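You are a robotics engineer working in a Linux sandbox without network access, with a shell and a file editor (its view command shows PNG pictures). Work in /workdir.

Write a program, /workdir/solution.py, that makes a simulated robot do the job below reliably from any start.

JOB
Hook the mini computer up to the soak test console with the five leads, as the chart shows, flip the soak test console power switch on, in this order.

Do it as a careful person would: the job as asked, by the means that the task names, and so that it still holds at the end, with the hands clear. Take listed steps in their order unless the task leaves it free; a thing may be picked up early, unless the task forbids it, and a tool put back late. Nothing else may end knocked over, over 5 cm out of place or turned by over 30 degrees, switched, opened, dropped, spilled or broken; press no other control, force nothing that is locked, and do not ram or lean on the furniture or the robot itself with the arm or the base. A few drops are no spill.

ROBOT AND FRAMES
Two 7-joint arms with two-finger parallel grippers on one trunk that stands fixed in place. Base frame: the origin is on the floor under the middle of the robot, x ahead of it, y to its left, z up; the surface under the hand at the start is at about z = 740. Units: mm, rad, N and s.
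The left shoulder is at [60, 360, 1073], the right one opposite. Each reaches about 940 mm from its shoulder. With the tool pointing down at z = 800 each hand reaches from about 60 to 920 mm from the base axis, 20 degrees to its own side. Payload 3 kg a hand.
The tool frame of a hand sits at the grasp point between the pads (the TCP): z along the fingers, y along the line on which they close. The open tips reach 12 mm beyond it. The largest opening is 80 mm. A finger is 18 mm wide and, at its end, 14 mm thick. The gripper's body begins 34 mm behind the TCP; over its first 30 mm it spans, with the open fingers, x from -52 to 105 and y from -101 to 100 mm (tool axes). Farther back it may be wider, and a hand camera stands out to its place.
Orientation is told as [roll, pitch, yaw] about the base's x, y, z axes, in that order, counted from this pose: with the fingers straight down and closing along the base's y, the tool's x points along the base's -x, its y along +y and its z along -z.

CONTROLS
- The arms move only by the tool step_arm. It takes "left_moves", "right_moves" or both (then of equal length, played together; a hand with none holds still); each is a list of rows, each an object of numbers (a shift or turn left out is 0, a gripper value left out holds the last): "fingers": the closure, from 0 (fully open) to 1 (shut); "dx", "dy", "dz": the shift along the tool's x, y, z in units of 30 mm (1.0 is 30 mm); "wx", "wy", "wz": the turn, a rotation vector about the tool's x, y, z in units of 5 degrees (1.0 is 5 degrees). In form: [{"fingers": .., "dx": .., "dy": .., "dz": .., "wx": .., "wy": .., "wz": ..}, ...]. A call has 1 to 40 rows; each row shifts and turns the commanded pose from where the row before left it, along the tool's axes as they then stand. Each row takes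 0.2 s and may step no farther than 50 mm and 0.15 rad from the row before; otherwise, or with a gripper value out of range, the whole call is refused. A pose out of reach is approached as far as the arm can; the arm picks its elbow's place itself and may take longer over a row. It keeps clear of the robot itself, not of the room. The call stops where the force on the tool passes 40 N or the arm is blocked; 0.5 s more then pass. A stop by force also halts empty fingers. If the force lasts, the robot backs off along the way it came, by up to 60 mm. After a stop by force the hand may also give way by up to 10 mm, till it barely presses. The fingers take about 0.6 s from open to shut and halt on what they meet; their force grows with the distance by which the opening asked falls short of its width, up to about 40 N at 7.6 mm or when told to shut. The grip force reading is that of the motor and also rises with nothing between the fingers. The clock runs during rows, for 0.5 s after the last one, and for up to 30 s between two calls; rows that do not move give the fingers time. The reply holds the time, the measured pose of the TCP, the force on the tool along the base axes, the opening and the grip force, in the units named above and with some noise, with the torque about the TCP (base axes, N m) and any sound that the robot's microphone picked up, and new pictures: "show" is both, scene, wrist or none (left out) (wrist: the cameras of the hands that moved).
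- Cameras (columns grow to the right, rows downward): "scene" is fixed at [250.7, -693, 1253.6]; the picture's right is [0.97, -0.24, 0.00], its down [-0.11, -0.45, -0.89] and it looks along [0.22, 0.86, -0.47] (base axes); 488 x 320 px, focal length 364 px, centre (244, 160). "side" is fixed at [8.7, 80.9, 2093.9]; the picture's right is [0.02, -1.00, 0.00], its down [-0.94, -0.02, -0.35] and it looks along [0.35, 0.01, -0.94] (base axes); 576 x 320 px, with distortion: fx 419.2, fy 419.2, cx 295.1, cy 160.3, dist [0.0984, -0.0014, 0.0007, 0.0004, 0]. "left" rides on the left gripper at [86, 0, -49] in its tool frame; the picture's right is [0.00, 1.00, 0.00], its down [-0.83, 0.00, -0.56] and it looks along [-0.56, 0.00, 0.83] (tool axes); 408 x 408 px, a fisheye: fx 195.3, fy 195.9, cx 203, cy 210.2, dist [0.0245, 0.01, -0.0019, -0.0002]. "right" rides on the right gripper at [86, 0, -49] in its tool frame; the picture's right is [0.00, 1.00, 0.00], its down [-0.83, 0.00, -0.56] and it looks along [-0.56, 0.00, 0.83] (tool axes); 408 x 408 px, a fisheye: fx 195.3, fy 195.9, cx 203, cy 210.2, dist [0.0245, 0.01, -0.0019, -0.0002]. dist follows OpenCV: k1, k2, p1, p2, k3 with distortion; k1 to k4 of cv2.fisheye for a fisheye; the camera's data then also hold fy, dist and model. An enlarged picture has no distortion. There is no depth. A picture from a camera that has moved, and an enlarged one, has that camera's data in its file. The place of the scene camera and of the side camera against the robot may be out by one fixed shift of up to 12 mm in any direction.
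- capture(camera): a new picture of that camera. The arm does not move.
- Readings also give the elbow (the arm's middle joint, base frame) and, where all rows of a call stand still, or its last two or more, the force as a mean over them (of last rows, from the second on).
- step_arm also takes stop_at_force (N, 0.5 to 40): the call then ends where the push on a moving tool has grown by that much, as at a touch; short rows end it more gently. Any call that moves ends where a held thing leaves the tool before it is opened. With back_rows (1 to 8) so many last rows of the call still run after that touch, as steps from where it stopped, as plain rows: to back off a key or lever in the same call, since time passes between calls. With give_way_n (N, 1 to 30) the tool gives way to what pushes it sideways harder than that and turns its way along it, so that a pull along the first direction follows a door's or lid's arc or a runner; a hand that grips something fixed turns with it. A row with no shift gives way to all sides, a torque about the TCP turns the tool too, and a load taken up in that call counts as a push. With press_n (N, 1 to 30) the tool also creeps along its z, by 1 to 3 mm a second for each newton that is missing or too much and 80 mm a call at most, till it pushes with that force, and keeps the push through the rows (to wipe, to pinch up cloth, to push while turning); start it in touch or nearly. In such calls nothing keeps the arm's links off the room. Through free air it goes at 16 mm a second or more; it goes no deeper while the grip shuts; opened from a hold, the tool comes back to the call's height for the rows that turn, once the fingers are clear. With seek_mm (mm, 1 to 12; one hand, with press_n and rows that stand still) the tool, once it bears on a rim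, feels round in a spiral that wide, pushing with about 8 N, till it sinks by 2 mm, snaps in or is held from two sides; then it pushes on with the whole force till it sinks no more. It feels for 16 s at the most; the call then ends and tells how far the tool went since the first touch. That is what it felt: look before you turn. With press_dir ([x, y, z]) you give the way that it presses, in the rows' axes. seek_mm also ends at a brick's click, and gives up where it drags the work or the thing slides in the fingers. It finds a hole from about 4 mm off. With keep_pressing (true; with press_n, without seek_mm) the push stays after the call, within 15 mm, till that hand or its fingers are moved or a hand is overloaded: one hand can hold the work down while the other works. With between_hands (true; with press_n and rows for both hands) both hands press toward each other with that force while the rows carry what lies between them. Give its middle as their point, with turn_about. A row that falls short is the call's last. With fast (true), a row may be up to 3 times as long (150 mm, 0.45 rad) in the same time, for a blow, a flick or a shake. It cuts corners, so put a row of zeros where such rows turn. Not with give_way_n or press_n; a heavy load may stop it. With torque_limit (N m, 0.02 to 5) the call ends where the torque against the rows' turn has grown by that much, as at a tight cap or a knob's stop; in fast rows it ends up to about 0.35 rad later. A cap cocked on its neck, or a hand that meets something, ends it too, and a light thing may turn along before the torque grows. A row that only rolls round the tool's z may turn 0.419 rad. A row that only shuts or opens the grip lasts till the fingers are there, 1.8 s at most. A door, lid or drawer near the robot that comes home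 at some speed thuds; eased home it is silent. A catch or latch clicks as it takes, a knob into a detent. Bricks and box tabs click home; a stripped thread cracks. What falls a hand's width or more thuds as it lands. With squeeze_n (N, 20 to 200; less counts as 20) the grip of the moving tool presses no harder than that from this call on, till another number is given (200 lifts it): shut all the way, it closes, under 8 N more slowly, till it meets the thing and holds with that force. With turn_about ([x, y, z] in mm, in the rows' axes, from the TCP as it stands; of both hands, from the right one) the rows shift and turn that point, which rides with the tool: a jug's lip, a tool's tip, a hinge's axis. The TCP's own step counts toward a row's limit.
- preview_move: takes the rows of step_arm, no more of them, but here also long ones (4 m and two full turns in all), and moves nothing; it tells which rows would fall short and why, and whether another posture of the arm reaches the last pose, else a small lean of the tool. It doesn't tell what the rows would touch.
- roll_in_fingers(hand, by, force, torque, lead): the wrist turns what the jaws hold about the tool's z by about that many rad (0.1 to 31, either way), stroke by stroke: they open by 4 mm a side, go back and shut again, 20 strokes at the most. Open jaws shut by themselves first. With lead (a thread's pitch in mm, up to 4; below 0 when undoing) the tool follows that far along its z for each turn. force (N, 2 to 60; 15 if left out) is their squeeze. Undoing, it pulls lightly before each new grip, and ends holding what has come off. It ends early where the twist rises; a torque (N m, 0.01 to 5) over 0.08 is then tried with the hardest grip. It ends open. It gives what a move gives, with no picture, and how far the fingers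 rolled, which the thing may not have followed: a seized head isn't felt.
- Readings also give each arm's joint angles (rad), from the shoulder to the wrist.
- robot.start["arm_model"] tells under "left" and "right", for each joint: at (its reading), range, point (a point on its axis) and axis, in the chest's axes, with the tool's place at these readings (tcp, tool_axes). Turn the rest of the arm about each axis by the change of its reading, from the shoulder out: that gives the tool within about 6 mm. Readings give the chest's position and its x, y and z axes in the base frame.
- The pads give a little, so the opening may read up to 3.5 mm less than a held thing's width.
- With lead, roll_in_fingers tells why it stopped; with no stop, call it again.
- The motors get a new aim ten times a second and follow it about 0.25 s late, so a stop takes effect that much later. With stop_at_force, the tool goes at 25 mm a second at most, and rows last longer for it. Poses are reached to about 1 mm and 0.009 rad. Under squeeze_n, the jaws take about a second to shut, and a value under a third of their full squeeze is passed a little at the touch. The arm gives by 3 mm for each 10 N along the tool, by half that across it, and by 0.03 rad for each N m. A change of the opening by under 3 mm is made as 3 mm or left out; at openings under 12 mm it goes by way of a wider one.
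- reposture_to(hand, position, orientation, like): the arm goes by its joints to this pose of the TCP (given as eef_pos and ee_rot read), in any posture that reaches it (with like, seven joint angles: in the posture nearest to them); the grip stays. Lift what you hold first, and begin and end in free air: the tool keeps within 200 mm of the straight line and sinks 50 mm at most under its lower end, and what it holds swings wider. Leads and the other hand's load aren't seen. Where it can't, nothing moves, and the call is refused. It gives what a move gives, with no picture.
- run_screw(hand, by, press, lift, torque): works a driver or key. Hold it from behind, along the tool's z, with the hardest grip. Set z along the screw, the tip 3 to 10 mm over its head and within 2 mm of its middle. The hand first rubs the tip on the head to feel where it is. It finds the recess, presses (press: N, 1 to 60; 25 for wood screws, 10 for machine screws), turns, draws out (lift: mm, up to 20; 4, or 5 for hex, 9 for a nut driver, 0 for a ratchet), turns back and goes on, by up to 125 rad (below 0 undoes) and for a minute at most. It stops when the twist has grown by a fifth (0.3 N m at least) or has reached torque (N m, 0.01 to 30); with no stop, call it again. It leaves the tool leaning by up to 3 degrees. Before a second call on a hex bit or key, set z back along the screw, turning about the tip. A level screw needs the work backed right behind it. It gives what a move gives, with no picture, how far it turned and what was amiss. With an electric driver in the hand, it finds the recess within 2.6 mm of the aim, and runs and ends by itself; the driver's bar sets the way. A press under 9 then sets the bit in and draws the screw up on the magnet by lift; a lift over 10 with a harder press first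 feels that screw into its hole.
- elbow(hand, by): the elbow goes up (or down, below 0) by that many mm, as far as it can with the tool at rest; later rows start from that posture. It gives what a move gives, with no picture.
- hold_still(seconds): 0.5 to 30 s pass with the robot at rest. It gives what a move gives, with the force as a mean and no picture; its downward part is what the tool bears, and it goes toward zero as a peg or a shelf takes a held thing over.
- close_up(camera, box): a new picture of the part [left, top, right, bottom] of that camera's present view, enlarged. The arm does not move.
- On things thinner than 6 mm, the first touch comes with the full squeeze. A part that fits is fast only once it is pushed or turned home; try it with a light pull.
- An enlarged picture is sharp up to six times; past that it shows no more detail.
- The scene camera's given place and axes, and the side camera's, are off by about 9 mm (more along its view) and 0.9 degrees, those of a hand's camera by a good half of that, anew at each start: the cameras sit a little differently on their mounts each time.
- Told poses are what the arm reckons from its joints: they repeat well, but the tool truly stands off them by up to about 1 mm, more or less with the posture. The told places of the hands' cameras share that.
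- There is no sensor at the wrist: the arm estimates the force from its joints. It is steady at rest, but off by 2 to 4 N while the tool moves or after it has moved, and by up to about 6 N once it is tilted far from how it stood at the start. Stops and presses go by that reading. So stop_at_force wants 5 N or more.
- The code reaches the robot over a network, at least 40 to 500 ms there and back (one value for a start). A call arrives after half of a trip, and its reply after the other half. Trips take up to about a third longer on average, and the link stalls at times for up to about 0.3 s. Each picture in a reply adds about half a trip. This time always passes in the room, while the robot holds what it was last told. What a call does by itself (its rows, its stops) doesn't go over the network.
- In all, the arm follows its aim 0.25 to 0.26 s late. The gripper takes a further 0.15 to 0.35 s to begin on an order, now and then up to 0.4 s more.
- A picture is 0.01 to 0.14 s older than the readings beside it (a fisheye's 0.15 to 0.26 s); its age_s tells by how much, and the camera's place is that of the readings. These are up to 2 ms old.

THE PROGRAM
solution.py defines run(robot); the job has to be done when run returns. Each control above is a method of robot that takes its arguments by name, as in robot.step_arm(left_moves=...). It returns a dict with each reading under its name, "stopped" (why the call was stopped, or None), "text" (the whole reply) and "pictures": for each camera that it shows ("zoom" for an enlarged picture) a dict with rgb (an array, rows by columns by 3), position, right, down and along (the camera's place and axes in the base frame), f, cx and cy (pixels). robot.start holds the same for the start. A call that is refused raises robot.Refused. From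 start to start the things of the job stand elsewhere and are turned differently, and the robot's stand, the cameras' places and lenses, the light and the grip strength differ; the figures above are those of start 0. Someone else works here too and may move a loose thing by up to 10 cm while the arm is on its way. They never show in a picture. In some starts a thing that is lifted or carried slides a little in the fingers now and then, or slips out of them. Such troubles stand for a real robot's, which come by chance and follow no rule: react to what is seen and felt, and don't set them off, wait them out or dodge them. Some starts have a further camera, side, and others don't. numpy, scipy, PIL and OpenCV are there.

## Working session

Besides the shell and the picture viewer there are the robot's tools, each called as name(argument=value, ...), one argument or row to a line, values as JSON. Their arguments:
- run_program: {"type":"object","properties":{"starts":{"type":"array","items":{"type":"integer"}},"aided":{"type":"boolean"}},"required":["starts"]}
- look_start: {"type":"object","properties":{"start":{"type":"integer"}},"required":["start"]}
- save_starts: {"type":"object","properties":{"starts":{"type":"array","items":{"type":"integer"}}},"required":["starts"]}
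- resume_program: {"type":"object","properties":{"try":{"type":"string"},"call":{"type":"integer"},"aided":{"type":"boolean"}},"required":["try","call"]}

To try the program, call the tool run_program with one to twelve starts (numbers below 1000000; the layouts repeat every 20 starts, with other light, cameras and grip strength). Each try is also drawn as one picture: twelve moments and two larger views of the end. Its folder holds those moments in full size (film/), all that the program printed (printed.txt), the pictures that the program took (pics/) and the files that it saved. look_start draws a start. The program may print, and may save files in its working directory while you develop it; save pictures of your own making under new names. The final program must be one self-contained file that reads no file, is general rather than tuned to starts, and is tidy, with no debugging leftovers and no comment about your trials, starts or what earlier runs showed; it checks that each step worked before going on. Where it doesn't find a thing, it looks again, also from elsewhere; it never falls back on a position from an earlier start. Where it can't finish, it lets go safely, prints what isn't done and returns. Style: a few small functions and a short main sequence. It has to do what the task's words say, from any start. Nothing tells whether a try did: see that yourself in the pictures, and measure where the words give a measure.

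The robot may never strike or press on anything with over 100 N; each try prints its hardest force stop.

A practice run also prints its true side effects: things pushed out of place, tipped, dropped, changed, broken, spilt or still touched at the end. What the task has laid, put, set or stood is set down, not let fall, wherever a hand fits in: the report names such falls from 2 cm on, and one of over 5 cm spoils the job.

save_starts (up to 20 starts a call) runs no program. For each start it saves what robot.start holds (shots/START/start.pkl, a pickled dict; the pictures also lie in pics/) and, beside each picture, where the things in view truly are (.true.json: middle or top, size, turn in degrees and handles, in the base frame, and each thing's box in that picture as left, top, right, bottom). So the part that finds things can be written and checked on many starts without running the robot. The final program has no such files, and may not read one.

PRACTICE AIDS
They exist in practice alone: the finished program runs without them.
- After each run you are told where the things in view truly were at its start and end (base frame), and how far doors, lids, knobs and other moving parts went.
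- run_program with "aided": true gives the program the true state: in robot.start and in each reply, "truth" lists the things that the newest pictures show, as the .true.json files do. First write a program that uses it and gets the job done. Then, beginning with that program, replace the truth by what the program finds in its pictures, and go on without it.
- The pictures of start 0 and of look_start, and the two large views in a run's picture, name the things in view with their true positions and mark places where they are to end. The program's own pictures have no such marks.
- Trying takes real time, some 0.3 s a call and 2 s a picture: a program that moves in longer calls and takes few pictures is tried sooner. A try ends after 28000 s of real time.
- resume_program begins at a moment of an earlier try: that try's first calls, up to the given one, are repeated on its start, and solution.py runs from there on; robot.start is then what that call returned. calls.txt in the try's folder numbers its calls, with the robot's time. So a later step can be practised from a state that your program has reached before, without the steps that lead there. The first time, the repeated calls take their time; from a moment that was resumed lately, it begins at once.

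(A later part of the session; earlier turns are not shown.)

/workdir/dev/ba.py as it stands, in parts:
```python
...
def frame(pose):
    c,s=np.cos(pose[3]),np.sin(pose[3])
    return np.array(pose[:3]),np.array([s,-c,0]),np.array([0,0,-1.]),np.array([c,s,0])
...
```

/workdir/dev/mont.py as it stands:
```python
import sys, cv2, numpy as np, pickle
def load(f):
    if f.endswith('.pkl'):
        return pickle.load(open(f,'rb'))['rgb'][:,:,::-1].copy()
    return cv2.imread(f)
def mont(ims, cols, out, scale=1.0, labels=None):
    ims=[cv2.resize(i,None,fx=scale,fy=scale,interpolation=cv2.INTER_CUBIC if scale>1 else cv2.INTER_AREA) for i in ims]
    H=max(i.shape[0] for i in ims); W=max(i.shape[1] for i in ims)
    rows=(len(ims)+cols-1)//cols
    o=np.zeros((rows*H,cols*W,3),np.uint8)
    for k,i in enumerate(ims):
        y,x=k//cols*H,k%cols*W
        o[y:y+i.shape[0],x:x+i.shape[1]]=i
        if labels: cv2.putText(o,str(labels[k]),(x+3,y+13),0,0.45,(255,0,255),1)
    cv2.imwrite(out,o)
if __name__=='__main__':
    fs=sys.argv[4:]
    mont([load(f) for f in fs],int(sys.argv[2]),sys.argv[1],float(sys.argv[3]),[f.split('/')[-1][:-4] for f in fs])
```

View /workdir/v/a.png

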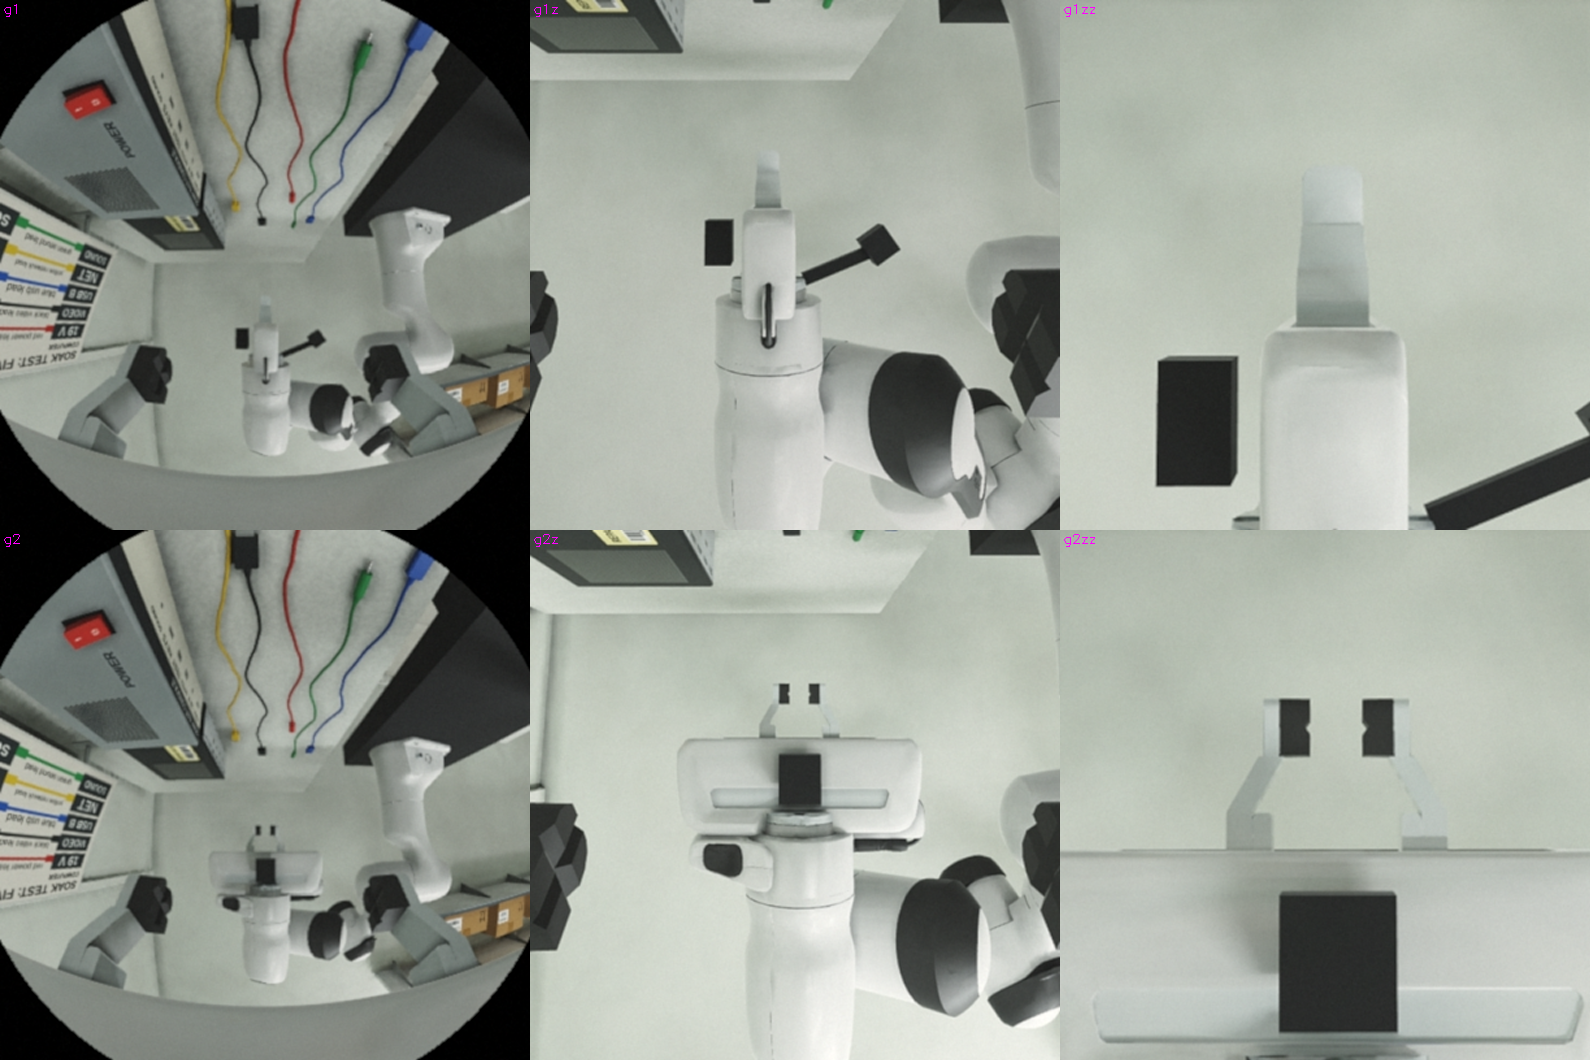

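```bash
mkdir -p /workdir/src && cd /workdir && cat > src/1_head.py <<'E'
"""Hook the mini computer up to the soak test console with five leads and switch the console on.

The left hand serves the computer and the right hand the console. Lengths are in mm, in the base frame.
A stance of a hand is (x, y, z, heading, tilt): the hand's camera looks along the heading, and a
positive tilt leans the hand back toward that camera. A pose of a thing is (x, y, z, heading).
"""
import pickle  # dev
from collections import namedtuple

import cv2
import numpy as np
from scipy.spatial.transform import Rotation

TABLE = 740.0
SOCKET_HEIGHT = TABLE + 42
TILT = 0.17                       # keeps the back of the hand off the boxes while a plug goes in
CAMERA = np.array([86.0, 0, -49])  # in the tool frame

Plug = namedtuple('Plug', 'width height body tip round')
Socket = namedtuple('Socket', 'along width height round')

PLUGS = {
    'black': Plug(21, 11, 30, 10, False),
    'yellow': Plug(15, 13, 28, 12, False),
    'red': Plug(12, 12, 30, 10, True),
    'green': Plug(11, 11, 28, 13, True),
    'blue': Plug(17, 10, 28, 11, False),
}
# The chart: each lead's socket on the computer and on the console.
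CHART = {
    'red': {'computer': '19 V', 'console': '19 V'},
    'black': {'computer': 'VIDEO', 'console': 'VIDEO'},
    'blue': {'computer': 'USB B', 'console': 'KEYS'},
    'yellow': {'computer': 'NET', 'console': 'TEST'},
    'green': {'computer': 'SOUND', 'console': 'SOUND'},
}
# Sockets by their distance to the right of the first one.
SOCKETS = {
    'computer': {
        '19 V': Socket(0, 6.9, 6.9, True), 'VIDEO': Socket(34, 15.5, 6, False),
        'USB A': Socket(70, 13.7, 6, False), 'USB B': Socket(104, 13.7, 6, False),
        'NET': Socket(137, 13.4, 9.5, False), 'MIC': Socket(167, 4.9, 4.9, True),
        'SOUND': Socket(196, 4.9, 4.9, True)},
    'console': {
        'VIDEO': Socket(0, 15.5, 6, False), '19 V': Socket(36, 6.9, 6.9, True),
        'OFFICE': Socket(70, 13.4, 9.5, False), 'TEST': Socket(104, 13.4, 9.5, False),
        'KEYS': Socket(139, 13.7, 6, False), 'SOUND': Socket(173, 4.9, 4.9, True)},
}
# Lowest and highest corner of each case, from its first socket: inward, to the left, up.
CASES = {'computer': ([0, -220, -42], [160, 24, 32]), 'console': ([0, -265, -42], [150, 28, 51])}
SWITCH = np.array([28.0, -207, 61])  # top of the rocker, from the console's first socket


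class Trouble(Exception):
    """A step did not work."""


def log(*words):  # dev
    with open('log.txt', 'a') as f, np.printoptions(precision=2, suppress=True, linewidth=200):  # dev
        print(*[round(float(w), 2) if isinstance(w, float) else w for w in words], file=f)  # dev


# ---------------------------------------------------------------- geometry

def place(pose, points):
    """Base coordinates of points given in the frame of a pose, or of each of many poses."""
    pose = np.asarray(pose, float)[..., None, :]
    x, y, z = np.atleast_2d(points).T
    cos, sin = np.cos(pose[..., 3]), np.sin(pose[..., 3])
    out = pose[..., :3] + np.stack([cos * x - sin * y, sin * x + cos * y, z + 0 * cos], -1)
    return out if np.ndim(points) > 1 else out[..., 0, :]


def local(pose, points):
    """Coordinates of points in the frame of a pose."""
    return (np.asarray(points) - pose[:3]) @ Rotation.from_euler('z', pose[3]).as_matrix()


def shifted(pose, ahead=0.0, left=0.0, up=0.0):
    """A pose or stance moved along its own level axes."""
    return np.r_[place(pose, [ahead, left, up]), pose[3:]]


def tool_axes(stance):
    return Rotation.from_euler('yz', [-stance[4], stance[3]]).as_matrix() * [-1, 1, -1]


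def route(stances, step=80.0, turn=0.5):
    """The stances after the first, with more between them so that no step is long."""
    out = []
    for a, b in zip(stances, stances[1:]):
        count = max(np.linalg.norm((b - a)[:3]) / step, np.linalg.norm((b - a)[3:]) / turn, 1)
        out += list(np.linspace(a, b, int(np.ceil(count)) + 1)[1:])
    return out


def lattice(*axes):
    return np.stack(np.meshgrid(*axes, indexing='ij'), -1).reshape(-1, len(axes))


def brick(low, high):
    """Points some 10 mm apart on the faces of a cuboid."""
    points = lattice(*[np.linspace(a, b, int((b - a) / 10) + 2) for a, b in zip(low, high)])
    return points[((points == low) | (points == high)).any(1)]


HAND_BODY = np.vstack([brick([-21, -101, -60], [21, 101, -35]), brick([-31, -103, -100], [31, 103, -60]),
                       brick([-52, -18, -85], [-28, 18, -47]), brick([70, -16, -72], [102, 16, -42])])


def clearance(points, obstacles):
    """Least distance of points (along the last axis but one) from cuboids (pose, low, high)."""
    least = np.inf
    for pose, low, high in obstacles:
        inside = local(pose, points)
        beyond = np.maximum(low - inside, inside - high)
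        distance = np.linalg.norm(np.maximum(beyond, 0), axis=-1) + np.minimum(beyond.max(-1), 0)
        least = np.minimum(least, distance.min(-1))
    return least


E
cat > src/2_arm.py <<'E'
# ---------------------------------------------------------------- moving an arm

class Arm:
    """One arm with its gripper and camera."""

    def __init__(self, robot, side):
        self.robot, self.side, self.reply = robot, side, robot.start
        self.sign = 1 if side == 'left' else -1
        self.model = {k: np.array(v) for k, v in robot.start['arm_model'][side].items()}
        self.chest = np.array(robot.start['chest position'])
        self.lens = robot.start['pictures'][side]
        self.eye = np.zeros(6)  # how the camera truly sits off its told place: shift and turn, in its own axes
        self.stance = np.r_[self.read('eef_pos'), self.read('ee_rot')[2], -self.read('ee_rot')[1]]
        self.sounds = []

    def read(self, name):
        return np.array(self.reply[f'{self.side}_{name}'])

    def call(self, control, **arguments):
        try:
            self.reply = control(**arguments)
        except self.robot.Refused as refusal:
            raise Trouble(f'the {self.side} arm refused a move: {refusal}') from refusal
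        self.sounds += [line for line in self.reply['text'].splitlines() if line.startswith('heard')]
        log('   ', self.side[0], control.__name__[:4], self.reply['time'], self.read('eef_pos'), self.read('ee_rot'), 'F', self.read('contact_force'), 'w', self.read('grip_width'), 'q', self.read('joint angles'), (self.reply['stopped'] or '')[:110], [l for l in self.reply['text'].splitlines() if l.startswith('heard')] or '')  # dev
        return self.reply['stopped']

    def forward(self, joints):
        """For each row of joint angles: the tool's place and axes, and the joints' points and axes."""
        turn, shift, points, axes = np.tile(np.eye(3), (len(joints), 1, 1)), self.chest, [], []
        for axis, point, angle in zip(self.model['axis'], self.model['point'], (joints - self.model['at']).T):
            points.append(turn @ point + shift)
            axes.append(turn @ axis)
            turn = turn @ Rotation.from_rotvec(angle[:, None] * axis).as_matrix()
            shift = points[-1] - turn @ point
        tool = turn @ self.model['tool_axes'].T
        return turn @ self.model['tcp'] + shift, tool, np.stack(points, 1), np.stack(axes, 1)

    def solve(self, joints, stance, rounds=12):
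        """Postures near the given ones that reach a stance, and their slack (rad; below 0: not reached)."""
        low, high = self.model['range'].T
        for left in range(rounds, 0, -1):
            tcp, tool, points, axes = self.forward(joints)
            twist = Rotation.from_matrix(tool_axes(stance) @ tool.transpose(0, 2, 1)).as_rotvec()
            error = np.c_[(stance[:3] - tcp) / 300, twist]
            columns = np.concatenate([np.cross(axes, tcp[:, None] - points) / 300, axes], 2)
            jacobian = columns.transpose(0, 2, 1)
            away = 0.5 * (left > 4) * (np.exp(4 * (low - joints)) - np.exp(4 * (joints - high)))
            rest = error[..., None] - jacobian @ away[..., None]
            change = away + (columns @ np.linalg.solve(jacobian @ columns + 1e-3 * np.eye(6), rest))[..., 0]
            joints = np.clip(joints + change / np.maximum(1, 2.5 * abs(change).max(1, keepdims=True)), low, high)
        slack = np.minimum(np.minimum(joints - low, high - joints).min(1), (points[:, 3, 2] - TABLE - 250) / 300)
        return joints, np.where(abs(error).max(1) < 3e-3, slack, -1)

    def follow(self, joints, stances):
        """The postures along some stances from each given one, and the least slack on the way."""
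        path, least = [joints], np.inf
        for stance in stances:
            joints, slack = self.solve(joints, stance)
            least = np.minimum(least, np.where(abs(joints - path[-1]).max(1) < 1.0, slack, -1))
            path.append(joints)
        return np.stack(path[1:], 1), least

    def reposture(self, stance, joints):
        heading = (stance[3] + np.pi) % (2 * np.pi) - np.pi
        stopped = self.call(self.robot.reposture_to, hand=self.side, position=stance[:3].tolist(),
                            orientation=[0.0, -float(stance[4]), float(heading)], like=joints.tolist())
        self.stance = stance.copy()
        if stopped:
            self.stance[:3] = self.read('eef_pos')
            raise Trouble(f'the {self.side} arm was stopped: {stopped}')

    def travel(self, *stances):
        """Go through stances on straight lines, keeping the joints off their limits."""
        steps = route([self.stance, *stances])
        path, slack = self.follow(self.read('joint angles')[None], steps)
        if slack[0] < 0:
            raise Trouble(f'the {self.side} arm cannot go this way from its posture')
        for stance, joints in zip(steps, path[0]):
            self.reposture(stance, joints)

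    def swing(self, obstacles, stance, *later):
        """Go to a stance by the joints, into a posture that also serves for the later stances."""
        now = self.read('joint angles')
        seeds = np.random.default_rng(0).uniform(*self.model['range'].T, (80, 7))
        seeds[:20] = now + 0.2 * (seeds[:20] - now)
        starts, slack = self.solve(seeds, stance, 40)
        starts, slack = starts[slack > 0], slack[slack > 0]
        if later and len(starts):
            slack = np.minimum(slack, self.follow(starts, route([stance, *later]))[1])
        for best in np.argsort(0.02 * np.linalg.norm(starts - now, axis=1) - np.minimum(slack, 0.4)):
            tcp, tool = self.forward(np.linspace(now, starts[best], 20))[:2]
            hand = tcp[:, None] + np.vstack([HAND_BODY, [[0, 54, 12], [0, -54, 12]]]) @ tool.transpose(0, 2, 1)
            room, stray = clearance(hand, obstacles), tcp - np.linspace(tcp[0], tcp[-1], 20)
            if (slack[best] > 0.05 and room.min() > min(room[0] - 1, room[-1] - 1, 40)
                    and np.linalg.norm(stray, axis=1).max() < 170 and tcp[:, 2].min() > tcp[[0, -1], 2].min() - 30):
                log('  swing', stance, 'slack', slack[best], 'dist', np.linalg.norm(starts[best] - now))  # dev
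                return self.reposture(stance, starts[best])
        raise Trouble(f'the {self.side} arm finds no clear way')

    def slide(self, stance, step=20.0, rest=0, **options):
        """A short straight move in rows of the given length; tells why it stopped, if it did."""
        steps = [self.stance] + route([self.stance, stance], step, 0.1)
        rows = []
        for a, b in zip(steps, steps[1:]):
            shift = (b - a)[:3] @ tool_axes(a) / 30
            turn = Rotation.from_matrix(tool_axes(a).T @ tool_axes(b)).as_rotvec(degrees=True) / 5
            rows.append(dict(zip(('dx', 'dy', 'dz', 'wx', 'wy', 'wz'), np.r_[shift, turn].tolist())))
        stopped = self.call(self.robot.step_arm, **{f'{self.side}_moves': rows + [{}] * rest}, **options)
        way = stance - self.stance
        done = (self.read('eef_pos') - self.stance[:3]) @ way[:3] / max(way[:3] @ way[:3], 1e-6) if stopped else 1
        self.stance = self.stance + done * way
        return stopped

    def grip(self, opening):
        """Set the opening, and tell the width that the fingers came to."""
        self.call(self.robot.step_arm, **{f'{self.side}_moves': [{'fingers': float(1 - opening / 80)}]})
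        return float(self.read('grip_width'))

    def look(self, points=None, tag='pic'):
        """A picture from the hand's camera: whole, or enlarged to the part that shows the points."""
        self.call(self.robot.hold_still, seconds=0.5)
        if points is None:
            reply = self.robot.capture(camera=self.side)
            return keep(View(reply['pictures'][self.side], self.eye), self, reply, tag)  # dev
            return View(reply['pictures'][self.side], self.eye)
        turn = tool_axes(self.stance) @ Rotation.from_euler('y', -0.594).as_matrix()
        whole = dict(self.lens, position=self.stance[:3] + tool_axes(self.stance) @ CAMERA,
                     right=turn[:, 1], down=-turn[:, 0], along=turn[:, 2])
        pixels = View(whole, self.eye).pixels(points)
        last = len(self.lens['rgb'])
        half = np.clip(np.ptp(pixels, axis=0).max() / 2, last / 12, last / 3)
        middle = np.clip((pixels.min(0) + pixels.max(0)) / 2, half, last - half)
        reply = self.robot.close_up(camera=self.side, box=[int(v) for v in np.r_[middle - half, middle + half]])
        return keep(View(reply['pictures']['zoom'], self.eye), self, reply, tag)  # dev
        return View(reply['pictures']['zoom'], self.eye)


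def keep(view, arm, reply, tag, count=[0]):  # dev
    count[0] += 1  # dev
    view.truth = reply.get('truth')  # dev
    pickle.dump(dict(view.picture, eye=arm.eye, stance=arm.stance, truth=view.truth, width=arm.read('grip_width'), pos=arm.read('eef_pos'), rot=arm.read('ee_rot')), open(f'{count[0]:03d}_{arm.side}_{tag}.pkl', 'wb'))  # dev
    log('  pic', count[0], tag)  # dev
    return view  # dev
E
cat > src/3_see.py <<'E'
# ---------------------------------------------------------------- seeing

class View:
    """A picture, and where points fall in it."""

    def __init__(self, picture, eye):
        self.picture = picture
        told = np.array([picture['right'], picture['down'], picture['along']]).T
        self.position = picture['position'] + told @ eye[:3]
        self.axes = told @ Rotation.from_rotvec(eye[3:]).as_matrix()
        self.rgb = np.asarray(picture['rgb'], np.float32)
        self.shade = np.log(cv2.GaussianBlur(self.rgb.mean(2), (0, 0), 0.8) + 8)

    def pixels(self, points):
        lens = self.picture
        x, y, z = np.moveaxis((points - self.position) @ self.axes, -1, 0)
        scale = 1 / np.maximum(z, 1)
        if lens.get('model') == 'fisheye':
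            radius = np.hypot(x, y) + 1e-9
            angle = np.arctan2(radius, z)
            scale = angle * np.polyval([*lens['dist'][::-1], 1], angle ** 2) / radius
        return np.stack([lens['f'] * x * scale + lens['cx'], lens.get('fy', lens['f']) * y * scale + lens['cy']], -1)

    def sample(self, image, points):
        """Values of an image of this view at a table of points; NaN outside it."""
        pixels = self.pixels(points).astype(np.float32)
        return cv2.remap(image, pixels, None, cv2.INTER_LINEAR, borderValue=(np.nan,) * 3)

    def contrast(self, points, image=None, most=0.5):
        """How much darker the first half of the points is than the second, pair by pair, for each row."""
        inner, outer = np.split(self.sample(self.shade if image is None else image, points), 2, axis=1)
        return np.nan_to_num(np.tanh((outer - inner) / most)).mean(1)

    def unhidden(self, points):
        """Whether points lie within the lens's circle and clear of the camera's own fingers."""
        rays = (points - self.position) @ self.axes
        return (rays[..., 1] < 0.27 * rays[..., 2]) & (rays[..., 2] > 0.47 * np.linalg.norm(rays, axis=-1))


def search(score, start, spans, counts, rounds=4):
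    """The best of a grid round the start, made finer round by round; and its score."""
    best, spans, counts = np.array(start, float), np.array(spans, float), np.array(counts)
    for _ in range(rounds):
        grid = best + lattice(*[np.linspace(-s, s, n) for s, n in zip(spans, counts)])
        scores = score(grid)
        best = grid[np.argmax(scores)]
        spans, counts = 2.4 * spans / np.maximum(counts - 1, 1), np.minimum(counts, 7)
    return best, scores.max()


def plan_of(view, height, low, high, scale=1.0):
    """The level plane at a height as seen in a view, rows along x: its colours (NaN where unseen) and points."""
    xs, ys = (np.arange(a, b, 1 / scale) for a, b in zip(low, high))
    points = lattice(xs, ys, [height]).reshape(len(xs), len(ys), 3)
    rgb = view.sample(view.rgb, points)
    rgb[~view.unhidden(points)] = np.nan
    return rgb, points


def find_patch(evidence, points, length, width, rim, headings):
    """Pose and score of the rectangle that best holds the evidence inside and lacks it in a rim round it."""
    pitch = points[1, 0, 0] - points[0, 0, 0]
    reach = np.ceil((np.hypot(length, width) / 2 + 1.5 * rim) / pitch)
    x, y = np.mgrid[-reach:reach + 1, -reach:reach + 1] * pitch
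    found = []
    for heading in headings:
        cos, sin = np.cos(heading), np.sin(heading)
        beyond = np.maximum(abs(cos * x + sin * y) - length / 2, abs(cos * y - sin * x) - width / 2)
        inside, around = beyond < 0, (beyond >= 0) & (beyond < rim)
        scores = cv2.filter2D(np.nan_to_num(evidence).astype(np.float32), -1,
                              inside / inside.sum() - around / around.sum(), borderType=cv2.BORDER_CONSTANT)
        best = np.unravel_index(np.argmax(scores), scores.shape)
        found.append((np.r_[points[best], heading], scores[best]))
    return max(found, key=lambda item: item[1])


def spot_computer(view):
    """Rough pose of the computer's first socket, from its black top."""
    low, high = np.array(CASES['computer'], float)
    rgb, points = plan_of(view, SOCKET_HEIGHT + high[2], (350, -100), (950, 700), 0.5)
    grey = rgb.mean(2)
    top, score = find_patch(grey < 0.55 * np.nanpercentile(grey, 70), points, *(high - low)[:2], 12,
                            np.radians(np.arange(-30, 31, 1.5)))
    return shifted(top, *-(low + high)[:2] / 2, -high[2]), score


def spot_console(view):
    """Rough pose of the console's first socket, from the red rocker in its dark frame."""
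    rgb, points = plan_of(view, SOCKET_HEIGHT + SWITCH[2], (400, -400), (800, 150))
    red = np.clip(3 * (rgb[..., 0] - rgb[..., 1:].max(2)) / (rgb[..., 0] + 30), 0, 1)
    rocker, score = find_patch(red, points, 24, 15, 5, [0])
    return shifted(rocker, *-SWITCH), score


E
cat > src/9_main.py <<'E'
def run(robot):
    arms = {'computer': Arm(robot, 'left'), 'console': Arm(robot, 'right')}
    poses = {}
    for name, spot in (('computer', spot_computer), ('console', spot_console)):
        poses[name], score = spot(View(arms[name].lens, arms[name].eye))
        log(name, poses[name], score)
    obstacles = [(poses[n], *map(np.array, CASES[n])) for n in poses] + [(np.zeros(4), np.full(3, -2000), np.array([2000, 2000, TABLE]))]
    obstacles.append((poses['console'], np.array([200, -600, 0]), np.array([500, 700, 330])))
    for arm in arms.values():
        arm.swing(obstacles, np.array([430, 560 * arm.sign, 1050, 0.4 * arm.sign, 0]))
    for name, arm in arms.items():
        pose = poses[name]
        arm.swing(obstacles, np.r_[place(pose, [-130, -100, 60]), -arm.sign * np.pi / 2, 0])
        arm.look(arm.stance[:3] + lattice([-9, 9], [-62, 62], [-6, 12]) @ tool_axes(arm.stance).T, 'pads')
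        row = place(pose, lattice([0], [25, -220], [-20, 20]))
        for back, left, up, head, tilt in ((75, -95, 140, 0, 0.1), (90, -95, 90, 0, 0.5), (80, -50, 100, -0.5, 0.3), (80, -140, 100, 0.5, 0.3), (130, -95, 190, 0, 0.1)):
            arm.swing(obstacles, np.r_[place(pose, [-back, left, up]), head, tilt])
            arm.look(row, 'panel')
        arm.swing(obstacles, np.r_[place(pose, [-70, -100, 240]), 0, -0.25])
        arm.look(place(pose, lattice([-290, 20], [130, -330], [-40])), 'survey')
        arm.look(None, 'whole')
        arm.swing(obstacles, np.array([430, 560 * arm.sign, 1050, 0.4 * arm.sign, 0]))
E
cat > dev/build.sh <<'E'
#!/bin/bash
# build.sh [main file]: dev build -> solution.py
cd /workdir; cat src/[1-8]_*.py ${1:-src/9_main.py} > solution.py; python -m pyflakes solution.py 2>/dev/null; python -c "import ast;ast.parse(open('/workdir/solution.py').read())"
E
chmod +x dev/build.sh; dev/build.sh; cat > dev/t_spot.py <<'E'
import sys; sys.path.insert(0,'/workdir'); sys.path.insert(0,'/workdir/dev')
from solution import *
import json
np.set_printoptions(precision=2,suppress=True,linewidth=200)
for s in range(20):
    st=pickle.load(open(f'shots/{s}/start.pkl','rb'))
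    sw=[t for c in ['right','scene'] for t in json.load(open(f'shots/{s}/pics/000_{c}.true.json'))['things'] if 'switch' in t['name']][0]
    a,sa=spot_computer(View(st['pictures']['left'],np.zeros(6))); b,sb=spot_console(View(st['pictures']['right'],np.zeros(6)))
    print(s,a,round(sa,2),b,round(sb,2),place(b,SWITCH)[:2]-sw['centre'][:2], st['left_eef_pos'], st['right_eef_pos'])
p=st['pictures']['left']; print({k:v for k,v in p.items() if k!='rgb'}); print(list(st))
E
python dev/t_spot.py
```

```text
0 [490. 394. 782.   0.] 0.71 [479.  92. 782.   0.] 0.48 [-15.  -5.] [497.9, 348.2, 1105.1] [502.8, -153.4, 1113.8]
1 [533.46 383.87 782.     0.03] 0.54 [548.  82. 782.   0.] 0.48 [10.  2.] [605.5, 262.0, 1191.2] [653.4, -190.1, 1132.8]
2 [490. 304. 782.   0.] 0.68 [487.  17. 782.   0.] 0.48 [ -5. -13.] [513.9, 212.2, 1132.0] [606.4, -279.1, 1141.2]
3 [570. 518. 782.   0.] 0.62 [568. 194. 782.   0.] 0.47 [-10.  -5.] [426.3, 321.3, 1093.6] [540.8, -49.9, 1145.6]
4 [640.59 422.06 782.    -0.03] 0.72 [617. 142. 782.   0.] 0.45 [-17.   3.] [522.2, 263.6, 1184.5] [480.0, -70.2, 1189.1]
5 [566.59 334.06 782.    -0.03] 0.69 [583.  37. 782.   0.] 0.51 [-9. -8.] [508.1, 230.7, 1188.9] [572.8, -197.8, 1092.3]
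6 [598.59 252.06 782.    -0.03] 0.52 [565.  24. 782.   0.] 0.39 [-7.  0.] [641.2, 271.3, 1176.9] [526.2, -236.1, 1115.3]
7 [478.59 448.06 782.    -0.03] 0.63 [479. 136. 782.   0.] 0.47 [  3. -12.] [522.1, 370.2, 1193.0] [597.6, -83.5, 1140.9]
8 [474. 372. 782.   0.] 0.72 [503.  97. 782.   0.] 0.49 [10.  3.] [493.3, 251.2, 1196.2] [558.6, -127.6, 1105.2]
9 [568.56 367.42 782.     0.08] 0.7 [560.  82. 782.   0.] 0.44 [-14.   1.] [554.6, 256.6, 1121.4] [492.4, -213.3, 1141.4]
10 [500.68 411.83 782.    -0.1 ] 0.57 [480.  79. 782.   0.] 0.47 [  3. -12.] [559.6, 280.0, 1125.5] [567.5, -194.0, 1130.8]
11 [566.19 433.1  782.     0.1 ] 0.72 [565. 129. 782.   0.] 0.49 [-13. -10.] [528.0, 342.5, 1109.8] [543.4, -128.8, 1138.9]
12 [478.98 457.68 782.     0.05] 0.69 [503. 135. 782.   0.] 0.51 [ 4. -2.] [545.8, 425.7, 1141.1] [636.3, -75.3, 1136.1]
13 [481.46 215.87 782.     0.03] 0.6 [480. -23. 782.   0.] 0.48 [-12.   1.] [613.9, 212.0, 1143.6] [485.1, -234.0, 1123.5]
14 [566.56 441.42 782.     0.08] 0.81 [584. 136. 782.   0.] 0.48 [-15.  -4.] [520.4, 329.2, 1106.1] [510.5, -162.1, 1092.0]
15 [582.59 408.06 782.    -0.03] 0.66 [587.  74. 782.   0.] 0.48 [-17.  -8.] [572.2, 370.8, 1144.9] [633.4, -223.5, 1180.0]
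16 [500.59 326.06 782.    -0.03] 0.68 [488.  42. 782.   0.] 0.49 [ -3. -10.] [541.9, 187.4, 1168.2] [468.7, -241.0, 1132.6]
17 [483.24 324.05 782.    -0.05] 0.66 [489.  26. 782.   0.] 0.49 [ -8. -14.] [530.2, 167.5, 1114.1] [536.5, -268.5, 1105.8]
18 [552.59 372.06 782.    -0.03] 0.69 [552.  86. 782.   0.] 0.5 [ 7. -1.] [469.7, 211.8, 1090.2] [596.8, -164.9, 1138.4]
19 [595.94 341.97 782.    -0.08] 0.71 [573.  51. 782.   0.] 0.46 [-12.  -3.] [560.2, 192.6, 1114.6] [586.5, -222.7, 1169.1]
{'position': array([ 474.6,  191.8, 1163.6]), 'right': array([-0.,  1.,  0.]), 'down': array([0.83, 0.  , 0.56]), 'along': array([ 0.56,  0.  , -0.83]), 'f': 195.3, 'cx': 203.0, 'cy': 210.2, 'fy': 195.9, 'dist': array([ 0.02,  0.01, -0.  , -0.  ]), 'model': 'fisheye', 'age_s': 0.164}
['stopped', 'text', 'time', 'left_eef_pos', 'left_ee_rot', 'left_contact_force', 'left_torque', 'left_grip_width', 'left_finger_force', 'left_joint angles', 'left_elbow', 'right_eef_pos', 'right_ee_rot', 'right_contact_force', 'right_torque', 'right_grip_width', 'right_finger_force', 'right_joint angles', 'right_elbow', 'chest position', 'chest axes', 'pictures', 'arm_model']
```

```bash
cd /workdir; cat > dev/t_spot2.py <<'E'
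import sys; sys.path.insert(0,'/workdir'); sys.path.insert(0,'/workdir/dev')
from solution import *
from mont import mont
ims=[]
for s in [0,1,3,4,6,7,10,13]:
    st=pickle.load(open(f'shots/{s}/start.pkl','rb'))
    v=View(st['pictures']['left'],np.zeros(6))
    rgb,pts=plan_of(v,814,(350,-100),(950,700),0.5)
    a,sa=spot_computer(v)
    im=np.nan_to_num(rgb)[...,::-1].astype(np.uint8).copy()
    c=place(a,[[0,24,0],[160,24,0],[160,-220,0],[0,-220,0]])
    cv2.polylines(im,[np.int32((c[:,[1,0]]-[-100,350])/2)],True,(0,0,255))
    ims.append(im)
mont(ims,4,'v/a.png',1)
E
python dev/t_spot2.py
```

```text
(no output)
```

View /workdir/v/a.png

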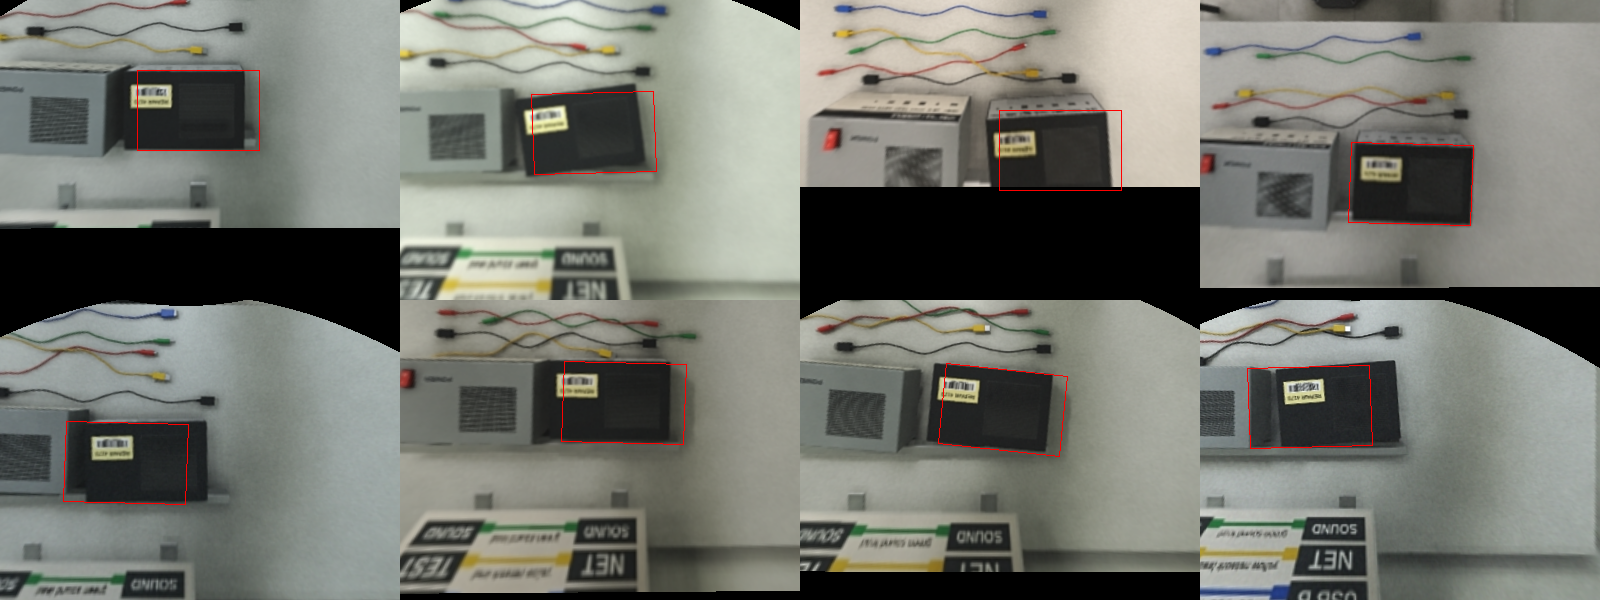

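```bash
cd /workdir; python - <<'E'
import re
p='src/3_see.py'; s=open(p).read()
a=s.index('def spot_computer'); b=s.index('def spot_console')
s=s[:a]+'''def outline(length, width, offsets, disc=False):
    """Points just inside a rectangle's or disc's edge, followed by their partners just outside."""
    if disc:
        angles = np.arange(16) * np.pi / 8
        normals = np.c_[np.cos(angles), np.sin(angles)]
        edge = normals * length / 2
    else:
        share = 0.8 * np.linspace(-1, 1, 6)
        edge = np.vstack([lattice([-1, 1], share), lattice(share, [-1, 1])])
        normals = edge * (abs(edge) == 1)
        edge = edge * [length / 2, width / 2]
    return np.vstack([edge + side * offset * normals for side in (-1, 1) for offset in offsets])


def pairs(*parts):
    """Several such sets of partners as one."""
    return np.vstack([np.split(part, 2)[side] for side in (0, 1) for part in parts])


def spot_computer(view):
    """Rough pose of the computer's first socket, from its black top with the yellow sticker."""
    low, high = np.array(CASES['computer'], float)
    rgb, points = plan_of(view, SOCKET_HEIGHT + high[2], (350, -100), (950, 700), 0.5)
    blue = rgb[..., 2] / np.nanpercentile(rgb[..., 2], 70)
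    dark = np.clip(2 - 4 * blue, 0, 1) + (rgb[..., 2] < 0.75 * rgb[..., 1])
    top, _ = find_patch(np.minimum(dark, 1), points, *(high - low)[:2], 12, np.radians(np.arange(-30, 31, 3)))
    edge = np.insert(outline(*(high - low)[:2], (3, 6, 10)), 2, 0, axis=1)
    top, score = search(lambda tops: view.contrast(place(tops, edge)), top, (24, 24, 0, 0.1), (13, 13, 1, 9), 3)
    return shifted(top, *-(low + high)[:2] / 2, -high[2]), score


'''+s[b:]
open(p,'w').write(s)
E
dev/build.sh; python dev/t_spot.py | cut -c1-95 | head -20; sed -i 's/\[0,1,3,4,6,7,10,13\]/range(20)/; s/mont(ims,4,.v\/a.png.,1)/mont(ims,5,"v\/a.png",0.8)/' dev/t_spot2.py; python dev/t_spot2.py
```

```text
0 [489.41 362.48 782.     0.01] 0.7 [479.  92. 782.   0.] 0.48 [-15.  -5.] [497.9, 348.2, 1105.
1 [518.69 346.86 782.     0.13] 0.77 [548.  82. 782.   0.] 0.48 [10.  2.] [605.5, 262.0, 1191.2
2 [487.96 298.7  782.     0.02] 0.71 [487.  17. 782.   0.] 0.48 [ -5. -13.] [513.9, 212.2, 1132
3 [574.08 489.44 782.     0.07] 0.93 [568. 194. 782.   0.] 0.47 [-10.  -5.] [426.3, 321.3, 1093
4 [640.62 426.42 782.    -0.04] 0.85 [617. 142. 782.   0.] 0.45 [-17.   3.] [522.2, 263.6, 1184
5 [564.74 331.75 782.    -0.01] 0.95 [583.  37. 782.   0.] 0.51 [-9. -8.] [508.1, 230.7, 1188.9
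6 [591.9  286.15 782.     0.01] 0.71 [565.  24. 782.   0.] 0.39 [-7.  0.] [641.2, 271.3, 1176.9
7 [473.62 385.44 782.    -0.01] 0.67 [479. 136. 782.   0.] 0.47 [  3. -12.] [522.1, 370.2, 1193
8 [472.4  372.96 782.    -0.  ] 0.83 [503.  97. 782.   0.] 0.49 [10.  3.] [493.3, 251.2, 1196.2
9 [567.4  367.58 782.     0.07] 0.86 [560.  82. 782.   0.] 0.44 [-14.   1.] [554.6, 256.6, 1121
10 [494.14 383.81 782.    -0.09] 0.88 [480.  79. 782.   0.] 0.47 [  3. -12.] [559.6, 280.0, 112
11 [563.27 429.74 782.     0.12] 0.94 [565. 129. 782.   0.] 0.49 [-13. -10.] [528.0, 342.5, 110
12 [479.01 431.22 782.     0.06] 0.8 [503. 135. 782.   0.] 0.51 [ 4. -2.] [545.8, 425.7, 1141.1
13 [473.27 268.39 782.     0.07] 0.81 [480. -23. 782.   0.] 0.48 [-12.   1.] [613.9, 212.0, 114
14 [565.67 441.87 782.     0.07] 0.96 [584. 136. 782.   0.] 0.48 [-15.  -4.] [520.4, 329.2, 110
15 [578.   367.36 782.    -0.  ] 0.71 [587.  74. 782.   0.] 0.48 [-17.  -8.] [572.2, 370.8, 114
16 [498.02 324.16 782.    -0.01] 0.87 [488.  42. 782.   0.] 0.49 [ -3. -10.] [541.9, 187.4, 116
17 [484.26 324.8  782.    -0.06] 0.89 [489.  26. 782.   0.] 0.49 [ -8. -14.] [530.2, 167.5, 111
18 [549.72 366.87 782.    -0.01] 0.74 [552.  86. 782.   0.] 0.5 [ 7. -1.] [469.7, 211.8, 1090.2
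19 [595.01 340.87 782.    -0.06] 0.89 [573.  51. 782.   0.] 0.46 [-12.  -3.] [560.2, 192.6, 111
```

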